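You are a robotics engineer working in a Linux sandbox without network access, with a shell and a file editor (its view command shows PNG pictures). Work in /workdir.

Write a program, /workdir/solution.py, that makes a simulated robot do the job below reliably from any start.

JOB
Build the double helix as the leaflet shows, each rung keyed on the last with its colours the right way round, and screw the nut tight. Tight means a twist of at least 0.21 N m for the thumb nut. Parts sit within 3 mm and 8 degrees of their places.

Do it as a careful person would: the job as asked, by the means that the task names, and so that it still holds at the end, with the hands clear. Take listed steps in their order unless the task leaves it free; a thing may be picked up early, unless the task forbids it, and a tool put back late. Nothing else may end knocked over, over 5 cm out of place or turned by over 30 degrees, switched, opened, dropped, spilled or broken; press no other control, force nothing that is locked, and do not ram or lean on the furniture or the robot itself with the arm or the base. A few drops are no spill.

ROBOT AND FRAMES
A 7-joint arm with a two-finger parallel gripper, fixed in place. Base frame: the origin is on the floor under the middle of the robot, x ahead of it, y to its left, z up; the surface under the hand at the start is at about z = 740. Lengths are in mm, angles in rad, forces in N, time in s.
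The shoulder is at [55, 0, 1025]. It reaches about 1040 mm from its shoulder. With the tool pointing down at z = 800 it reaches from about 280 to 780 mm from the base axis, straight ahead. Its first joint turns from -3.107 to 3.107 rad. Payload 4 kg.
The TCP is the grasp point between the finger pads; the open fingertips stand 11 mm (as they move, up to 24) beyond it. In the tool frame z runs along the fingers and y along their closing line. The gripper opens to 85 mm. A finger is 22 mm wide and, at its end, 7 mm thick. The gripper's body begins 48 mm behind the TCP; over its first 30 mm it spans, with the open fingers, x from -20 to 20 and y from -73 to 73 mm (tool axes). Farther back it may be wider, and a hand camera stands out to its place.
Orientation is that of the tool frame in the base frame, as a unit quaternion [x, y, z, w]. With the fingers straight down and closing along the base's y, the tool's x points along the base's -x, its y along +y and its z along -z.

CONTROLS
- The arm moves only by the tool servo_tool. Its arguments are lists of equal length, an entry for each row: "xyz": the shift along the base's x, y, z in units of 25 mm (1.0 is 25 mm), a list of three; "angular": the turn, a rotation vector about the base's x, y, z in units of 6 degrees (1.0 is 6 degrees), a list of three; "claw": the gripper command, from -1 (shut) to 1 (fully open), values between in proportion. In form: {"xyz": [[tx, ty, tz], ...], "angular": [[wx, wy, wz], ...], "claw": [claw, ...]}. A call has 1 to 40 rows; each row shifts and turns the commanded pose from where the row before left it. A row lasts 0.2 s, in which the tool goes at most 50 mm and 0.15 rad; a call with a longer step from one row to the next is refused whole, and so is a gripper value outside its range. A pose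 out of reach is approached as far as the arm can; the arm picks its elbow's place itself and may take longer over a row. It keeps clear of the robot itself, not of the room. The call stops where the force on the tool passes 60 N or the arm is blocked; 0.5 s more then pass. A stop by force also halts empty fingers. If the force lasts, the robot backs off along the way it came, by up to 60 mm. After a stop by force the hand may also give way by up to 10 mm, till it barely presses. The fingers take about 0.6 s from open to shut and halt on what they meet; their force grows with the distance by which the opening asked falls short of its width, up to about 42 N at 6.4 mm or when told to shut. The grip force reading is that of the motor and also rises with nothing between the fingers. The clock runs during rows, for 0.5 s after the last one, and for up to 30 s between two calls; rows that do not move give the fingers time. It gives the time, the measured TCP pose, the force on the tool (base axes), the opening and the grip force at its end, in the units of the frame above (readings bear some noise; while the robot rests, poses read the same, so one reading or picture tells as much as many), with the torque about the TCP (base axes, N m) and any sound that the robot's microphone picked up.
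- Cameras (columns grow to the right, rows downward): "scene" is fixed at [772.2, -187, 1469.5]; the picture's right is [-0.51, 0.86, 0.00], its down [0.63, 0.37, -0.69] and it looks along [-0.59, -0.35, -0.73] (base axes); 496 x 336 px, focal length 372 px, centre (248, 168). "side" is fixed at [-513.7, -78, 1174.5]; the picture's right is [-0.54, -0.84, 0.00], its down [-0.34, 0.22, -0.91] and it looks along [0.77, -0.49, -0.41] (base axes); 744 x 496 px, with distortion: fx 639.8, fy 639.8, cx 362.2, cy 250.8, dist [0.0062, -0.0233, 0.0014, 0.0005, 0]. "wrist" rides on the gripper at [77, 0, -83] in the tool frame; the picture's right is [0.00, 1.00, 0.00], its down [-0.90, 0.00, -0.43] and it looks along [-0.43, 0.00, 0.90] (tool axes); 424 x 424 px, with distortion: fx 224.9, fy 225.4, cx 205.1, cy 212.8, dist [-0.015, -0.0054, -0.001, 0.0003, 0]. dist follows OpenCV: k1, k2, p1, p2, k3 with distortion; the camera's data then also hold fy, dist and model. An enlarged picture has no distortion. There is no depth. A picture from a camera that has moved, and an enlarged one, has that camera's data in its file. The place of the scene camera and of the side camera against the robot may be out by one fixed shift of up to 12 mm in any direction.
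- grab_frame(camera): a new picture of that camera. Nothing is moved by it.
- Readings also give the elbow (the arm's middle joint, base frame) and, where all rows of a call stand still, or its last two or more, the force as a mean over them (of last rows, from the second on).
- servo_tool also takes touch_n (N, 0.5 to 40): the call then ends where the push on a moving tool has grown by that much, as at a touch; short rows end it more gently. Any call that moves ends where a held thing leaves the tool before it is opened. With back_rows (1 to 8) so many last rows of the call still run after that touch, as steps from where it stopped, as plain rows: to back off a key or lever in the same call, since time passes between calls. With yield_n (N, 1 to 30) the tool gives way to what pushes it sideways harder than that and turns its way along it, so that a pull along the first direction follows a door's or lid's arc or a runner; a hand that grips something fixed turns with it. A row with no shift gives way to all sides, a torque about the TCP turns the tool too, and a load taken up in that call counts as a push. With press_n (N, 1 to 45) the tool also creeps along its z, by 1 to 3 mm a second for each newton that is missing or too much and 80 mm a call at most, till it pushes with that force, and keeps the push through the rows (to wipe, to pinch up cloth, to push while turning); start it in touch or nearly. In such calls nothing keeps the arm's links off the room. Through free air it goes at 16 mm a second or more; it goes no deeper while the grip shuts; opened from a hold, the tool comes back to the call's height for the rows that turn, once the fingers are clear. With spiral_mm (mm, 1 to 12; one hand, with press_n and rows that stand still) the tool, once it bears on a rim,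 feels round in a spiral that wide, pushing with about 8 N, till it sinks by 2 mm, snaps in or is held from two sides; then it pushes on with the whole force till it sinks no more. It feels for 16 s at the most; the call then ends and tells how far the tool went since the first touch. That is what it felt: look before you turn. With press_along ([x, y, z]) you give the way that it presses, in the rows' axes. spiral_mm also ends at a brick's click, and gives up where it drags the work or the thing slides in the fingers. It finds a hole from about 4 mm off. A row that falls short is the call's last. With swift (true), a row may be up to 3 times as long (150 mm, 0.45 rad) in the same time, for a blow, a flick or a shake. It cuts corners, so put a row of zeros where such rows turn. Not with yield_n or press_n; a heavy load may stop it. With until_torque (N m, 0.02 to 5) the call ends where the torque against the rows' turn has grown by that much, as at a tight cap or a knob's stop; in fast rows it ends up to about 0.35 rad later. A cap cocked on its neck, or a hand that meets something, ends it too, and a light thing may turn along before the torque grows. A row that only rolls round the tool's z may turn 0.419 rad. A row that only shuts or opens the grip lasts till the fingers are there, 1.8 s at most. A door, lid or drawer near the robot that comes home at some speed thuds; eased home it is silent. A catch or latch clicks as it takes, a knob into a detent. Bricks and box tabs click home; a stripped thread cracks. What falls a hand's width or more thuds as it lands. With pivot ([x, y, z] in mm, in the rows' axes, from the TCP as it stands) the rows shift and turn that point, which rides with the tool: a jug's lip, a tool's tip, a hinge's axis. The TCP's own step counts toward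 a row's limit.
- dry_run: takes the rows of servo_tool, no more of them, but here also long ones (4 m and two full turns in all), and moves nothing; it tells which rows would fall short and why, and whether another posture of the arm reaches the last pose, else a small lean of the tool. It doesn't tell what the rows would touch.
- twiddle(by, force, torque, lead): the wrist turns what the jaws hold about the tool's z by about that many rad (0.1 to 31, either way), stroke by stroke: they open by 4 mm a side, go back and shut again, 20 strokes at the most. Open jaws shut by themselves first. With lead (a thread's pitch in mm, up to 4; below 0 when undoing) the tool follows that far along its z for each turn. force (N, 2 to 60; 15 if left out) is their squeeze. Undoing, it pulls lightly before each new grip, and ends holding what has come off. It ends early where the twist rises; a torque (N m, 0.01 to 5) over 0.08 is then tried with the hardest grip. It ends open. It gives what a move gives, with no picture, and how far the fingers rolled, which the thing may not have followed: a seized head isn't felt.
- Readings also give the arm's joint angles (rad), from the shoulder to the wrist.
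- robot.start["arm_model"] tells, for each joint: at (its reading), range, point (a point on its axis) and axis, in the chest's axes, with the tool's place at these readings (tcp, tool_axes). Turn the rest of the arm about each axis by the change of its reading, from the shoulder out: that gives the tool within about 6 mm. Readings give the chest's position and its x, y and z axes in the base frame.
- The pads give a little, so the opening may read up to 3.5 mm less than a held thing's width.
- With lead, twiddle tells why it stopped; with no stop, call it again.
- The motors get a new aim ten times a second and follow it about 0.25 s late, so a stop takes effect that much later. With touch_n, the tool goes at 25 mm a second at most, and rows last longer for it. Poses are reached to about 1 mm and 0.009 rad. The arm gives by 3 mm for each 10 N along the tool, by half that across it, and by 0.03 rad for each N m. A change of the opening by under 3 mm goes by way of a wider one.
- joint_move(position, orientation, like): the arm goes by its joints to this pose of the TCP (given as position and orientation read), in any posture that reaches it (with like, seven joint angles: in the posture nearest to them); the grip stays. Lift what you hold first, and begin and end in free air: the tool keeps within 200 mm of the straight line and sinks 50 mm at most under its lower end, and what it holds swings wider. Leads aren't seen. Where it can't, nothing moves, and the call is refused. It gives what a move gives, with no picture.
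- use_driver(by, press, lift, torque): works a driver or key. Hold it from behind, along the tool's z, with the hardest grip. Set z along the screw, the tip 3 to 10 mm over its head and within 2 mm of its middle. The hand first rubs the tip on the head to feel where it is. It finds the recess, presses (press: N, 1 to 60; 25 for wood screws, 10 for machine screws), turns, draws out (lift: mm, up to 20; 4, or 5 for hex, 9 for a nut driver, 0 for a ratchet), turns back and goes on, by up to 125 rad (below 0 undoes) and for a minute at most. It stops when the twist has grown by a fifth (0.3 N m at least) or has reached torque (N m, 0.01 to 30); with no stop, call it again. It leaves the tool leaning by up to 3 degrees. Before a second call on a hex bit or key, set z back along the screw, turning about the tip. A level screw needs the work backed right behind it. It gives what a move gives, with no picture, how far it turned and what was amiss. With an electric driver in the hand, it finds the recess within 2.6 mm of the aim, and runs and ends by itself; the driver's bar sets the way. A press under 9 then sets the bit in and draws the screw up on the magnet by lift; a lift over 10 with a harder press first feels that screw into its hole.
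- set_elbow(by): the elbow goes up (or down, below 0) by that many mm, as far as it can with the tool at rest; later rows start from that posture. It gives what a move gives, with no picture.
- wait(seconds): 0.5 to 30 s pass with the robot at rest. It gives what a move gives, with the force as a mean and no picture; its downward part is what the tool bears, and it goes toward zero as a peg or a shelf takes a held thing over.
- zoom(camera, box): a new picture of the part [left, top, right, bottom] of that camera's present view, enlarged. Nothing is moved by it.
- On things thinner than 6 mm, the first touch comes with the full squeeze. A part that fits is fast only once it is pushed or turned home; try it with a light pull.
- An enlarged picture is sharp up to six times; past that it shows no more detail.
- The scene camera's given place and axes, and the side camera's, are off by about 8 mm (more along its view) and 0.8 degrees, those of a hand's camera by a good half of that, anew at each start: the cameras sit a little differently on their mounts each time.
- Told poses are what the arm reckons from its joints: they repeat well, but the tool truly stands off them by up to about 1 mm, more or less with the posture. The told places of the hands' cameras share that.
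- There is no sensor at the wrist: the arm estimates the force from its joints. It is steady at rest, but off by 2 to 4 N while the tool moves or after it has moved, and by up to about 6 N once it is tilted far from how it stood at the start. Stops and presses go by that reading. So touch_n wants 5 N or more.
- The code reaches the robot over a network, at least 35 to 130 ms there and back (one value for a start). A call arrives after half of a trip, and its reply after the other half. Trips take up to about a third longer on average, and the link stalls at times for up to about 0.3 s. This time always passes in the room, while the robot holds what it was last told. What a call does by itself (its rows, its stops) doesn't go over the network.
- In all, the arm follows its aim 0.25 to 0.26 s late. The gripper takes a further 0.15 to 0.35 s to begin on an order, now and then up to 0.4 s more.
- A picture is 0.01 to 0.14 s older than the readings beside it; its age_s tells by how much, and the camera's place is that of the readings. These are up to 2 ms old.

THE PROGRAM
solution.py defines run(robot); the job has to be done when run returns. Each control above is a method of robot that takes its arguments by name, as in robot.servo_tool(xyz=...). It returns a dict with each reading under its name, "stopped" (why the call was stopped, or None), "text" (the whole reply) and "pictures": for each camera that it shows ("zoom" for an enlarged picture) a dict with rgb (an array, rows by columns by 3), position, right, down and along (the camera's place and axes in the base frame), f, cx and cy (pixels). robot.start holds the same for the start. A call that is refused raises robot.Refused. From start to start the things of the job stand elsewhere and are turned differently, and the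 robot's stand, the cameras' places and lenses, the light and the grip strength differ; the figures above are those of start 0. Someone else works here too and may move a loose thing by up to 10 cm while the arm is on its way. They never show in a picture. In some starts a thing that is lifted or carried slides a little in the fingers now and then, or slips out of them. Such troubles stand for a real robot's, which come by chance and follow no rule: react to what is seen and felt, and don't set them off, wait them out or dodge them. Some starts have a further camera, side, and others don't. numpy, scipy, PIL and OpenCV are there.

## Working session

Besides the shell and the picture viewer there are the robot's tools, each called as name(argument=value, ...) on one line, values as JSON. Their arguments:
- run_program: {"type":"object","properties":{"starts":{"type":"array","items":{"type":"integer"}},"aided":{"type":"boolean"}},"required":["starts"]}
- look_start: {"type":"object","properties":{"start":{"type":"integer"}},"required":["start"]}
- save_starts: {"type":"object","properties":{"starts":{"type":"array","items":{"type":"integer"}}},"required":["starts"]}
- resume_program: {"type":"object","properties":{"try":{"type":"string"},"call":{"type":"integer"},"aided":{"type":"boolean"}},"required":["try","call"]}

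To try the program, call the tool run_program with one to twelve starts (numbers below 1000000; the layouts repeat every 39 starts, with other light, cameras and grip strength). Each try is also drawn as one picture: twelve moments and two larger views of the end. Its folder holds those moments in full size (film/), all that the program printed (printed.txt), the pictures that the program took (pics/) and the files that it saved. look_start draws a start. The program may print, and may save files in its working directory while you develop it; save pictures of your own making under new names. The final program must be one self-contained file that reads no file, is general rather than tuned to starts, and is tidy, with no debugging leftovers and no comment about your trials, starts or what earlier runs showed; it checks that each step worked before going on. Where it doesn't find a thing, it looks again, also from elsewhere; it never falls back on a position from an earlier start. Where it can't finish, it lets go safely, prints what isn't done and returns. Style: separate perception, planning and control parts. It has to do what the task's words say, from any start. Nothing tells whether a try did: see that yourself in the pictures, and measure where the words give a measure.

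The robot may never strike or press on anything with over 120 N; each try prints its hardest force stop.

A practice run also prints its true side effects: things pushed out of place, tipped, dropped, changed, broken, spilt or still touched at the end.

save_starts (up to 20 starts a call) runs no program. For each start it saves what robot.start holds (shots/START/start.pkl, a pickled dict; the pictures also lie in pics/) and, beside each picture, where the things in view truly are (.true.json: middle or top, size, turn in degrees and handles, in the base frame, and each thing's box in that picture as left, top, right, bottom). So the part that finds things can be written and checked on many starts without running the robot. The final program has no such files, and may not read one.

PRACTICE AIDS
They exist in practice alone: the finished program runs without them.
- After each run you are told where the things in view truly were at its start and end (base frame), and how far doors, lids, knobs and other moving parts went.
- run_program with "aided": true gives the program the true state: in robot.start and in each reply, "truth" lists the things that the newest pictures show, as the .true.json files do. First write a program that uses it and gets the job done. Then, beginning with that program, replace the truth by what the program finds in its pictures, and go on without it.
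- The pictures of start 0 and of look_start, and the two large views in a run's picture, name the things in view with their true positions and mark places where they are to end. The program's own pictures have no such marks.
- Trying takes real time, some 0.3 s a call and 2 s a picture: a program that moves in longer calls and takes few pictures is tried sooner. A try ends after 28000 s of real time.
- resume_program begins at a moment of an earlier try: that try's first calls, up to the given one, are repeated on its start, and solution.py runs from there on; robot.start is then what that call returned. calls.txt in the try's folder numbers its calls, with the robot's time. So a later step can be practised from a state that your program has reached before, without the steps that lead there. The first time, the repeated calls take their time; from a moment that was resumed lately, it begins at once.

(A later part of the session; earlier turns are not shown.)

```bash
cd /workdir && cat dev/ed.py dev/final.sh dev/build.sh dev/sum.sh dev/mkresume.py dev/x8.py dev/dbg.py; wc -l src/*.py solution.py
```

```text
def sub(f,a,b):
    f='/workdir/src/'+f; s=open(f).read(); assert s.count(a)==1,(f,s.count(a),a); open(f,'w').write(s.replace(a,b))
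def between(f,a,b,new):
    f='/workdir/src/'+f; s=open(f).read(); assert s.count(a)==1,(f,s.count(a),a); i=s.index(a); j=s.index(b,i+len(a)) if b else len(s); open(f,'w').write(s[:i]+new+s[j:])
#!/bin/bash
# the clean build: src without its trace lines
cd /workdir; python3 - <<'PY'
import glob,re
text='\n\n'.join(open(f).read() for f in sorted(glob.glob('src/*.py')))
text=''.join(l for l in text.splitlines(True) if not re.match(r'\s*trace\(',l))
assert 'trace' not in text
open('solution.py','w').write(text)
PY
python3 -m py_compile solution.py
#!/bin/bash
# usage: build.sh [extra files]
cd /workdir; python3 - "$@" <<'PY'
import glob,sys
open('solution.py','w').write('\n\n'.join(open(f).read() for f in sorted(glob.glob('src/*.py'))+sys.argv[1:]))
PY
python3 -m py_compile solution.py
#!/bin/bash
# usage: sum.sh run-prefix : the notable lines of each try
for f in /workdir/runs/$1*/trace.txt; do echo "== $f"; grep -n "Setback\|!!\|??\|^put\|^mount\|Done\|Not done\|Error\|shift stand" $f | grep -v "torque asked for" | cut -c1-${2:-200}; done
# usage: mkresume.py run snap  -> dev/state.py with restore_into(builder)
import sys,glob,pickle,base64
sn=pickle.load(open(glob.glob(f'/workdir/runs/{sys.argv[1]}*/snaps.pkl')[0],'rb'))[int(sys.argv[2])]
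open('/workdir/dev/state.py','w').write('''
import base64
SN=pickle.loads(base64.b64decode(%r))
def dec(x):
    k=x[0]
    if k=='P': return Pose(x[1],x[2])
    if k=='T': return Thing(x[1],dec(x[2]),*x[3:])
    if k=='L': return [dec(y) for y in x[1]]
    return x[1]
def resumed(robot):
    if 'wrist' not in robot.start.get('pictures',{}): robot.start.setdefault('pictures',{}).update(robot.grab_frame(camera='wrist')['pictures'])
    w=robot.wait(seconds=0.5)
    for k in w:
        if k!='pictures': robot.start.setdefault(k,w[k])
    if 'arm_model' not in robot.start: robot.start['arm_model']=%r
    b=Builder(robot); sc=b.scene
    for k in ('stand','leaflet','things'): setattr(sc,k,dec(SN[k]))
    sc.table,sc.levels=SN['table'],SN['levels']
    for k in ('spread','ground'): setattr(sc,k,None if SN[k] is None else ConvexHull(SN[k]))
    b.eyes.mount,b.eyes.calibrated=dec(SN['mount']),SN['cal']
    b.hand.claw=-1 if robot.start['gripper_force']>10 else min(b.hand.opening/42.5-1,1)
    b.middle=bearing(sc.stand.p-b.reach.shoulder)
    return b
'''%(base64.b64encode(pickle.dumps(sn)),pickle.load(open('/workdir/shots/0/start.pkl','rb'))['arm_model']))
def run(robot):
    b=resumed(robot); b.build(); print('tight',b.tight,b.scene.levels)
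np.set_printoptions(suppress=True,precision=2,linewidth=200)
def fmt(x):
    if isinstance(x,Pose):
        r=np.degrees(rotvec(turn(-UP*x.yaw)@x.R))
        if abs(r[0])>90: r=np.degrees(rotvec(turn(-UP*x.yaw)@x.R@DOWNWARD))
        return '<%.1f %.1f %.1f|%.1f %.1f %.1f>'%(*x.p,r[0],r[1],np.degrees(x.yaw))
    if isinstance(x,Hand):
        o=x.reply
        extra=[l for l in o['text'].split('\n') if l.split(':')[0] not in ('time','position','orientation','force','mean force','ft_torque','opening','gripper_force','joint angles','elbow','chest position','chest axes',"joints allow a turn about the tool's z of") and not l.startswith('stopped')]
        return 't%.0f %s e%s F%s o%.1f j%s %s %s'%(o['time'],fmt(x.pose),(x.pose.p-x.aim.p).round(1),o['force'],o['opening'],np.round(o['joint angles'],1),(o['stopped'] or '')[:120],extra or '')
    if isinstance(x,(float,np.floating)): return '%.2f'%x
    if isinstance(x,(list,tuple)): return '['+' '.join(fmt(y) for y in x)+']'
    return str(x)
import builtins
_LOG=open('trace.txt','a') if __name__=='<run_path>' else None
def _say(*a,**k): builtins.print(*a,**k,file=_LOG,flush=True)
def print(*a,**k):
    builtins.print(*a,**k)
    if _LOG: _say(*a,**k)
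def trace(*a): _say(*[fmt(x) for x in a])
_take=Hand.take
def _take2(self,reply,anchor=False):
    _take(self,reply,anchor)
    t=reply.get('text','')
    if 'heard' in t or (reply.get('stopped') and "row's line" not in reply['stopped']): trace('!!',self)
Hand.take=_take2
_follow=Hand.follow
def _follow2(self,poses,step=40.0,**o):
    ok=_follow(self,poses,step,**o)
    if not ok and not o: trace('?? short',self,poses[-1],self.reply['stopped'])
    return ok
Hand.follow=_follow2
import pickle
SNAPS=[]; NPIC=[0]
def enc(x):
    if isinstance(x,Pose): return ('P',x.p,x.R)
    if isinstance(x,Thing): return ('T',x.kind,enc(x.pose),x.fallen)
    for n in ('RUNG','NUT','STAND'):
        if x is globals()[n]: return ('S',n)
    if isinstance(x,View): return ('V',x.index,enc(x.mount),enc(x.screens[0][1]) if x.screens else None,x.opening)
    if isinstance(x,(list,tuple)): return ('L',[enc(y) for y in x])
    return ('X',x)
def snap_scene(scene,eyes):
    h=eyes.hand
    return dict(table=scene.table,stand=enc(scene.stand),levels=scene.levels,leaflet=enc(scene.leaflet),things=enc(scene.things),
      spread=None if scene.spread is None else scene.spread.points,ground=None if scene.ground is None else scene.ground.points,
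      mount=enc(eyes.mount),cal=eyes.calibrated,pose=enc(h.pose),aim=enc(h.aim),roll=h.roll,opening=h.opening,pic=NPIC[0])
def _wrap(name):
    f=getattr(Lookout,name)
    def g(self,*a):
        if RECORD:
            SNAPS.append(dict(name=name,args=enc(a),**snap_scene(self.scene,self.eyes)))
            _say('#%d %s'%(len(SNAPS)-1,name),end=' ')
            pickle.dump(SNAPS,open('snaps.pkl','wb'))
        return f(self,*a)
    setattr(Lookout,name,g)
RECORD=__name__=='<run_path>'
for _n in [n for n in vars(Lookout) if not n.startswith('_') and n not in ('screens','rungs','take_stock','stands','follow_top_rung','leaflet')]: _wrap(_n)
def _count(name):
    f=getattr(Eyes,name)
    def g(self,*a,**k):
        v=f(self,*a,**k); v.index=NPIC[0]; v.opening=self.hand.opening; NPIC[0]+=1
        return v
    setattr(Eyes,name,g)
_count('frame'); _count('close_up')
    44 src/0_head.py
    84 src/a_geometry.py
   154 src/b_shapes.py
   119 src/c_parts.py
   153 src/d_view.py
   202 src/e_detect.py
    72 src/e_fallen.py
    25 src/f_calib.py
   223 src/f_look.py
   551 src/g_plan.py
   120 src/h_control.py
   554 src/i_job.py
  2298 solution.py
  4599 total
```

```bash
cd /workdir && cat src/i_job.py
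```

```text
# --------------------------------------------------------------------------
# Control: the steps of the job
# --------------------------------------------------------------------------

SNUG, TIGHT = 0.3, 0.38     # N m: the nut is run down to the first twist and checked with the second
ALOFT = 370.0               # the height over the table from which nothing is in the arm's way
MOST_STEPS = 200
MOST_SETBACKS = 12          # in a row, without another part going on


class Setback(Exception):
    """A step did not work out; the message tells what was seen or felt."""


class Builder:
    """Does the job step by step. Each step is checked; after a setback it frees the hand and looks anew."""

    def __init__(self, robot):
        self.mishaps = (Setback, robot.Refused, ValueError, cv2.error)
        self.hand = Hand(robot)
        self.eyes = Eyes(robot, self.hand)
        self.reach = Reach(robot.start)
        self.scene = Scene()
        self.look = Lookout(self.eyes, self.scene)
        self.middle = self.first_glance()
        self.views, self.inspected = [], []  # the last survey's pictures, and its closer looks: (place, things)
        self.doubtful = []                  # places where a part could not be taken
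        self.held = self.load = None        # the part in the fingers and its pose in the tool frame
        self.threaded = None                # the kind of a part that may be on the rod, but is not yet proven
        self.stale = True                   # whether the table has to be looked over again
        self.tight = False

    # ---- moving about

    def travel(self, goal):
        """Go to a pose by a clear route. An arm that has wound itself up is set right high over the table."""
        hand = self.hand
        for attempt in range(3):
            if hand.wound_up and attempt:
                self.go_aloft()
            if hand.wound_up and hand.pose.p[2] > self.scene.table + ALOFT:
                hand.change_posture(self.reach.easy_joints(hand.pose))
                trace("unwound", hand)
            load = self.load if self.held is not None and self.held.kind != "nut" else None
            legs = route(self.scene, self.reach, hand.aim, hand.roll, goal, hand.opening, load)
            if legs is None:
                raise Setback("there is no clear way for the hand")
            arrived = self.pass_along(stretches(self.scene, legs, hand.opening, load))
            hand.settle()
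            trace("travel", arrived, hand, self.reach.posture(goal))
            self.check_grip()
            if arrived:
                return
        raise Setback("the hand did not get where it was sent")

    def pass_along(self, runs):
        """Follow a route with an eye on the stand; back out if it has been moved or the hand meets something."""
        hand, passed = self.hand, [self.hand.pose]
        for watch, poses in runs:
            if watch and self.look.stand_has_moved():
                self.go_aloft()
                raise Setback("the stand has been moved")
            passed += poses
            if not hand.follow(poses):
                if not hand.pushed:
                    return False
                here = np.argmin([pose.gap(hand.pose)[0] for pose in passed])
                hand.follow(passed[:here][::-1][:4], 20)
                self.go_aloft()
                raise Setback("the hand met something on its way")
        return True

    def go_aloft(self):
        self.rise(max(self.scene.table + ALOFT + 20 - self.hand.aim.p[2], 0))

    def rise(self, by):
        self.hand.go(self.reach.within(self.hand.aim.raised(by)))

    # ---- finding things

    def first_glance(self):
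        """The bearing of the work from the shoulder, as the fixed camera shows it."""
        view, ahead = self.eyes.frame("scene"), self.hand.pose.p
        found = [(pose, q) for _, pose, q in find_rungs(view, TABLE_Z, ahead, 850)]
        places = [pose.p for pose, q in found + find_stand(view, TABLE_Z, ahead, 850) if q > 0.6] or [ahead]
        facing = bearing(ahead - self.reach.shoulder)
        sides = [wrap(bearing(p - self.reach.shoulder) - facing) for p in places]
        return facing + float(np.mean(np.percentile(sides, (10, 90))))

    def survey(self):
        """Look over the table, from more and more places until nothing is missing."""
        scene, look, hand = self.scene, self.look, self.hand
        side = 1 if wrap(bearing(hand.pose.p - self.reach.shoulder) - self.middle) > 0 else -1
        doubtful = self.doubtful + [t.middle for t in scene.things if t.fallen]
        self.views, self.inspected, stands, nut = [], [], [], None
        for pose in viewpoints(self.reach, scene.table, self.middle, side):
            self.travel(pose)
            if hand.opening < 80:
                hand.open_to(85)
            view = self.eyes.frame()
            self.views.append(view)
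            stands += look.stands(view, view.pose.p, 400)
            nut = nut or look.nut(view, view.pose.p, 400)
            stand, q = max(stands, key=lambda f: f[1], default=(None, 0))
            if q >= SURE and (scene.stand is None or np.linalg.norm(stand.p - scene.stand.p) > 12):
                scene.stand = Pose.flat((*stand.p[:2], scene.table), stand.yaw)
            if len(self.views) >= 4 and scene.stand is not None:
                if len(self.views) == 4 or scene.leaflet is None:
                    look.leaflet([*self.views[1:], self.eyes.frame("scene")])
                scene.things = [nut] if nut else []
                unsure = look.take_stock(self.views)
                if self.eyes.calibrated:
                    self.clear_up(doubtful, unsure + [scene.stand.p])
                if not scene.missing():
                    break
        if scene.stand is None:
            raise Setback("the stand is not to be seen")
        scene.mark_ground(self.reach.shoulder)
        look.begin_watch()
        self.stale, self.doubtful = False, []

    def clear_up(self, doubtful, unsure):
        """Inspect the places where something went amiss and, while a part is missing, those where it may lie."""
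        scene = self.scene
        for place, things in self.inspected:
            scene.correct(place, things)
        for k, place in enumerate(doubtful + unsure):
            settled = [p for p, _ in self.inspected] + [t.middle for _, things in self.inspected for t in things]
            if (k < len(doubtful) or scene.missing()) and all(np.linalg.norm((p - place)[:2]) > 25 for p in settled):
                self.inspected.append((place, self.inspect(place)))

    def inspect(self, place):
        """Look at a place from all round and note what lies there, whichever way up."""
        scene, views = self.scene, []
        for pose in inspection_poses(scene, self.reach, place):
            self.travel(pose)
            views.append(self.eyes.close_up((*place[:2], scene.table + 15), 110, self.look.screens()))
            if len(views) >= 3:
                things = self.look.from_all_round(views, place)
                scene.correct(place, things)
                if not scene.missing():
                    break
        return things

    def calibrate(self):
        """Find the wrist camera's true place from views of the stand from all sides."""
        sightings = []
        for pose in calibration_poses(self.reach, self.scene.stand):
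            self.travel(pose)
            sightings += filter(None, [self.look.stand()])
        if len(sightings) < 4:
            raise Setback("the stand was not seen from all sides")
        mount, stand, misses = calibrate(sightings, self.scene.stand)
        if max(misses) > 0.7 and len(sightings) > 4:
            del sightings[int(np.argmax(misses))]
            mount, stand, misses = calibrate(sightings, self.scene.stand)
        trace("mount", mount, stand, misses)
        if max(misses) > 0.7:
            raise Setback("the views of the stand do not agree")
        self.eyes.mount, self.eyes.calibrated = mount, True
        self.scene.stand, self.scene.table = stand, stand.p[2]
        for view in self.views:
            view.mount = mount
        self.look.leaflet(self.views[1:])
        self.look.take_stock(self.views)
        self.look.begin_watch()

    # ---- taking and putting down

    def lost_hold(self):
        return self.held is not None and self.hand.opening < self.held.width(self.load) - 6

    def check_grip(self):
        if self.lost_hold():
            raise Setback(f"the fingers have closed: the {self.held.name} is out of them")

    def measure_load(self):
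        self.check_grip()
        load = self.look.held(self.held, self.load)
        if load is None:
            raise Setback(f"the {self.held.name} is not seen in the fingers")
        self.load = load

    def grasp(self, part, grip):
        """Come down on a part that has just been measured, and shut the fingers on it."""
        hand = self.hand
        hand.steer(short_of(part, grip, 28), 20)
        hand.steer(short_of(part, grip, 24))
        if not hand.feel(grip, 6, 10):
            hand.go(short_of(part, hand.aim, 40))
            raise Setback(f"the fingers met something over the {part.name}")
        hand.shut()
        trace("shut", hand)
        load = hand.pose.inv() @ part.pose
        if abs(hand.opening - part.width(load)) > 3.5:
            raise Setback(f"the fingers did not close on the {part.name}")
        self.held, self.load = part, load

    def take(self, thing, colour):
        """Pick a part up from the table; a rung, if it can be, by its arm of that colour."""
        scene, reach, hand = self.scene, self.reach, self.hand
        self.doubtful, way = [thing.middle], best_grip(scene, reach, thing, colour)
        for _ in range(3):
            if way.grip is None:
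                raise Setback(f"there is no way for the hand to take the {thing.name}")
            hand.open_to(way.opening)
            self.travel(reach.within(short_of(thing, way.grip, HOVER)))
            self.look.neighbours(thing.pose.p)
            if not self.look.measure(thing):
                raise Setback(f"the {thing.name} is not as it was seen")
            way = best_grip(scene, reach, thing, colour, hand.pose)
            if way.grip is not None and lined_up(reach, thing, way, hand.pose):
                break
        else:
            raise Setback(f"no way of taking the {thing.name} holds at a closer look")
        if abs(hand.opening - way.opening) > 3:
            hand.open_to(way.opening)
        self.grasp(Thing(way.kind, thing.by_arm(way.kind), thing.fallen), way.grip)
        scene.things, self.doubtful = [t for t in scene.things if t is not thing], []
        hand.go(short_of(thing, way.grip, HOVER if thing.fallen else 30), 10)
        self.measure_load()

    def put_down(self, colour=None, keep_off=()):
        """Lay the held part on a bare place of the table where it can be taken for the rod, by that arm."""
        hand, part = self.hand, self.held
        again = nut_grip(0) if part.kind == "nut" else part.pose.inv() @ part.by_arm(colour or part.kind) @ RUNG_GRIP
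        for lean in np.multiply(MOST_LEAN, (1, 0.7, 0.4)):
            release = set_down(part, self.load, lean) @ self.load.inv()
            spot = free_spot(self.scene, self.reach, part, release, again, hand.pose.p, keep_off)
            if spot is not None:
                break
        else:
            raise Setback(f"there is no room to lay the {part.name} down")
        self.travel(self.reach.within(spot.raised(HOVER) @ release))
        self.load = self.look.held(part, self.load) or self.load
        rest = set_down(part, self.load, lean)
        goal, upright = spot @ rest @ self.load.inv(), rest.slant < 0.1
        hand.steer(goal.raised(35), 25)
        hand.feel(goal.raised(-1.5 * upright), 4, 7)
        self.check_grip()
        trace("put", hand, np.degrees(rest.slant), (spot @ rest).inv() @ hand.pose @ self.load)
        flat = upright and (hand.pose @ self.load).p[2] < self.scene.table + 3
        laid = Thing(part.kind, spot if flat else hand.pose @ self.load, fallen=not flat)
        hand.open_to(part.opening if upright else part.width(self.load) + LETTING_GO)
        self.scene.things.append(laid)
        self.held, self.stale = None, self.stale or not flat
        hand.go(self.reach.within(short_of(laid, hand.aim, HOVER)), 10 if laid.fallen else 25)

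    def free_hand(self):
        """After a setback: take a part that is still held off the rod and lay it down, and come clear."""
        hand = self.hand
        if self.lost_hold():
            self.held = None
        on_rod = self.held is not None and self.threaded and self.height() < ROD_TOP + 10
        if on_rod and not hand.feel(hand.aim.raised(ROD_TOP + 25 - self.height()), 5, 20):
            self.check_grip()
            self.held = None
        if self.held is not None:
            self.threaded = None
            self.put_down()
        elif hand.claw == -1:
            hand.open_to(max(hand.opening + 10, 24))
            self.rise(45)

    # ---- the stand

    def measure_stand(self):
        """Measure the stand from above, with an empty hand."""
        self.hand.open_to(RUNG_OPENING)
        self.travel(calibration_poses(self.reach, self.scene.stand)[2])
        if self.look.stand() is None:
            raise Setback("the stand is not where it was")

    def shift_stand(self):
        """Slide the stand by its rod to where the hand can work on it, first clearing its way."""
        scene, hand = self.scene, self.hand
        self.measure_stand()
        goal = stand_place(scene, self.reach)
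        trace("shift stand", scene.stand, goal)
        if goal is None:
            raise Setback("there is no place for the stand where the hand can work on it")
        shift = goal.p - scene.stand.p
        way = [(Drum(80, 0, 60), scene.stand.shifted(s * shift)) for s in (0.5, 1)]
        for thing in scene.things:
            if any(solid.distance(at.inv()(thing.pose(thing.spine))).min() < 12 for solid, at in way):
                self.take(thing, thing.kind)
                self.put_down(keep_off=way)
                return
        grip = rod_grip(scene, self.reach, shift)
        if grip is None:
            raise Setback("there is no way for the hand to take the stand")
        self.travel(self.reach.within(grip @ Pose(-UP * 45)))
        hand.steer(grip @ Pose(-UP * 30))
        if not hand.feel(grip, 5, 8):
            raise Setback("the fingers met something at the rod")
        hand.shut()
        trace("rod", hand)
        if abs(hand.opening - 8) > 3.5:
            raise Setback("the fingers did not close on the rod")
        hand.go(grip.shifted(shift), 3)
        trace("rod there", hand)
        hand.open_to(RUNG_OPENING)
        scene.stand = scene.stand.shifted((hand.pose.p - grip.p) * (1, 1, 0))
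        hand.go(hand.aim @ Pose(-UP * 45))
        self.measure_stand()

    # ---- onto the rod

    def height(self):
        """How high the held part is on the stand."""
        return (self.hand.pose @ self.load).p[2] - self.scene.stand.p[2]

    def over_tip(self, place):
        """Bring the held part just over the rod's tip. `place(z)` is its pose at that height of the stand."""
        hand, scene = self.hand, self.scene
        for _ in range(3):
            before = scene.stand
            self.travel(self.reach.within(place(ROD_TOP + LOOK) @ self.load.inv()))
            self.measure_load()
            if self.look.stand([(self.held.model, hand.pose @ self.load)]) is None:
                raise Setback("the stand is not where it was")
            if scene.stand.gap(before)[0] < 10:
                break
            if not stand_is_workable(scene, self.reach):
                raise Setback("the stand has moved out of the hand's reach")
        self.threaded = self.held.kind
        for heights in ((22, 12), (7, 3)):
            if not fit_for_rod(self.held, self.load):
                raise Setback(f"the {self.held.name} has slid in the fingers")
            for height in heights:
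                hand.steer(place(ROD_TOP + height) @ self.load.inv())
            if height > 3:
                self.measure_load()
        trace("over tip", hand, place(ROD_TOP + 3).inv() @ hand.pose @ self.load)

    def thread(self, place, depth, force):
        """Set the held part on the rod, its underside at least `depth` below the tip."""
        for _ in range(3):
            self.over_tip(place)
            self.hand.feel(place(ROD_TOP - depth - 4) @ self.load.inv(), 3, force)
            self.measure_load()
            trace("threaded", self.hand, self.height())
            if self.height() < ROD_TOP - depth:
                return
            self.hand.go(self.hand.aim.raised(25), 10)
        raise Setback(f"the {self.held.name} does not go onto the rod")

    # ---- the rungs

    def lower_rung(self, place):
        """Carry the rung down the rod until its slot is over the keys below."""
        hand, bottom = self.hand, seat(self.scene.levels).p[2]
        ease = np.zeros(3)
        for _ in range(5):
            through = hand.feel(place(bottom + 8).shifted(ease) @ self.load.inv(), 5, 14)
            trace("slide", hand, self.height())
            self.measure_load()
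            if through:
                break
            ease += np.clip(0.15 * np.array(hand.reply["force"]), -0.6, 0.6) * (1, 1, 0)
            hand.go(place(self.height() + 2).shifted(ease) @ self.load.inv(), 3)
        else:
            raise Setback("the rung sticks on the rod")
        for yaw in (0, 0.05, -0.05, 0.11, -0.11):
            turned = Pose.flat((0, 0, 0), yaw) @ self.load.inv()
            hand.go(place(bottom + 6) @ turned, 3)
            hand.feel(place(bottom - 2) @ turned, 2, 7)
            self.measure_load()
            trace("seat", hand, self.height() - bottom)
            if self.height() < bottom + 1.5:
                return
        raise Setback("the rung does not go down over the keys")

    def make_room(self):
        """Move a part away that keeps the hand from the next rung. One that is missing may be on the rod."""
        pair, colour = in_the_way(self.scene, self.reach), STRAND[self.scene.levels]
        if pair is None:
            self.threaded = colour if self.scene.missing() else None
            raise Setback(f"no {colour} and {PARTNER[colour]} rung is within reach")
        blocker, thing = pair
        self.take(blocker, blocker.kind)
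        self.put_down(keep_off=[(Drum(120, 0, 60), Pose(thing.middle))])

    def add_rung(self):
        """Put the next rung on, or first lay it down so that it can be held by the right arm."""
        scene, level = self.scene, self.scene.levels
        choice = choose_rung(scene, self.reach)
        if choice is None:
            self.make_room()
            return
        rung, colour = choice
        trace("level", level, colour, rung.pose)
        self.take(rung, colour)
        if self.held.kind != colour or not fit_for_rod(self.held, self.load):
            self.put_down(colour)
            return

        def place(z):
            return scene.stand @ Pose.flat(UP * z, strand_end(level, colour).yaw)

        self.thread(place, 8, 10)
        self.lower_rung(place)
        self.leave_rung()

    def leave_rung(self):
        """Let go on the rod. The fingers open only a little, since one of them is close to the rung's peg."""
        self.hand.open_to(ARM_WIDTH + 5)
        self.held = None
        self.hand.go(self.hand.aim.raised(45), 12)

    def find_on_rod(self):
        """The rung of the next level if it is on the rod; looked for from the end it was held by, then the other."""
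        scene, hand = self.scene, self.hand
        for colour in (self.threaded, PARTNER[self.threaded]):
            over = (strand_end(scene.levels, colour) @ RUNG_GRIP).raised(45)
            if (scene.stand @ over).gap(hand.pose)[0] > 12:
                if np.isinf(thread_cost(scene, self.reach, scene.levels, colour)):
                    continue
                self.measure_stand()
                self.travel(scene.stand @ over)
            rung = self.look.on_rod(scene.stand @ strand_end(scene.levels, colour))
            if rung is not None:
                return rung
        self.threaded = None
        raise Setback("no rung is seen in its place on the rod")

    def check_rung(self):
        """Count the rung that went onto the rod if it sits in its place; else set it straight or take it off."""
        scene, hand = self.scene, self.hand
        for tolerance in (0.024, 0.036, 0.08):
            rung = self.find_on_rod()
            ends = [Thing(kind, rung.by_arm(kind)) for kind in rung.ends]
            part = min(ends, key=lambda end: carry_cost(scene, self.reach, end.pose))
            home = scene.stand @ strand_end(scene.levels, part.kind)
            seated = self.threaded in rung.ends and part.pose.near(home, 2, 0.25)
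            if seated and abs(wrap(part.pose.yaw - home.yaw)) < tolerance:
                scene.levels, self.threaded = scene.levels + 1, None
                hand.go(hand.aim.shifted(30 * heading(hand.aim.yaw)))
                return
            hand.open_to(24)
            self.travel((part.pose @ RUNG_GRIP).raised(45))
            self.grasp(part, part.pose @ RUNG_GRIP)
            if not seated:
                break
            self.threaded = part.kind
            self.measure_load()
            hand.go(Pose.flat((hand.pose @ self.load).p, home.yaw) @ self.load.inv(), 3)
            self.leave_rung()
        raise Setback("the rung does not sit in its place")

    # ---- the nut

    def add_nut(self):
        """Set the nut on the rod's tip and start it on the thread."""
        scene, hand = self.scene, self.hand
        nut = next((t for t in scene.things if t.kind == "nut"), None)
        if nut is None:
            self.threaded = "nut"
            raise Setback("the nut is not to be seen on the table")
        self.take(nut, "nut")
        if not fit_for_rod(self.held, self.load):
            self.put_down()
            return
        yaw = bearing(scene.stand.p - self.reach.shoulder) - self.load.inv().yaw
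        self.thread(lambda z: Pose.flat(scene.stand.p + UP * z, yaw), 4.5, 6)
        hand.twiddle(2 * np.pi, SNUG)
        self.held = None

    def screw_nut(self):
        """Run the nut down and tighten it, setting the fingers true to it before each call."""
        scene, hand = self.scene, self.hand
        upright = nut_grip(bearing(scene.stand.p - self.reach.shoulder))
        if hand.pose.gap(Pose(scene.stand(UP * (ROD_TOP + 16)), hand.pose.R))[0] > 12:
            hand.open_to(NUT_OPENING)
            self.travel(self.reach.within(upright.shifted(scene.stand(UP * (ROD_TOP + 25)))))
        last, firm = np.inf, False
        for _ in range(12):
            nut = self.look.nut_on_rod()
            if nut is None:
                self.threaded = None
                raise Setback("the nut is not seen on the rod")
            height = nut.p[2] - scene.stand.p[2]
            seated = height < NUT_SEAT + 0.8
            trace("nut", height, hand)
            if firm and height > last - 0.3 and not seated:
                hand.twiddle(-np.pi / 2, SNUG)
            axes = tool_axes(hand.pose.yaw)
            hand.steer(Pose(nut.p + upright.p, axes), 5)
            check = firm and seated
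            firm, last = hand.twiddle(0.5 if check else 12, TIGHT if check else SNUG), height
            if check and firm:
                self.tight = True
                self.rise(90)
                return
        raise Setback("the nut does not come tight")

    # ---- the whole

    def step(self):
        """Do what is due next."""
        scene = self.scene
        if self.held is not None or self.hand.claw == -1:
            self.free_hand()
        elif self.threaded == "nut":
            self.screw_nut()
        elif self.threaded:
            self.check_rung()
        elif self.stale:
            self.survey()
        elif not self.eyes.calibrated:
            self.calibrate()
        elif (fallen := choose_fallen(scene, self.reach)) is not None:
            self.take(fallen, fallen.kind)
            self.put_down()
        elif not stand_is_workable(scene, self.reach):
            self.shift_stand()
        elif scene.levels < len(STRAND):
            self.add_rung()
        else:
            self.add_nut()

    def build(self):
        setbacks = 0
        for _ in range(MOST_STEPS):
            levels = self.scene.levels
            try:
                self.step()
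            except self.mishaps as setback:
                print(f"Setback: {setback}.")
                self.stale, setbacks = True, setbacks + 1
            if self.scene.levels > levels:
                setbacks = 0
            if self.tight or setbacks > MOST_SETBACKS:
                break

    def stop(self):
        """Let go safely and come clear."""
        try:
            self.free_hand()
        except self.mishaps:
            if self.held is not None:
                self.hand.feel(self.hand.aim.raised(self.scene.table + 27 - self.hand.aim.p[2]), 5, 7)
            self.hand.open_to(self.hand.opening + 12)
        self.rise(80)


def run(robot):
    builder = Builder(robot)
    builder.build()
    if builder.tight:
        print("Done: all rungs sit in their places and the nut is tight.")
    else:
        builder.stop()
        print(f"Not done: {len(STRAND) - builder.scene.levels} rungs are not in place and the nut is not tight.")
```

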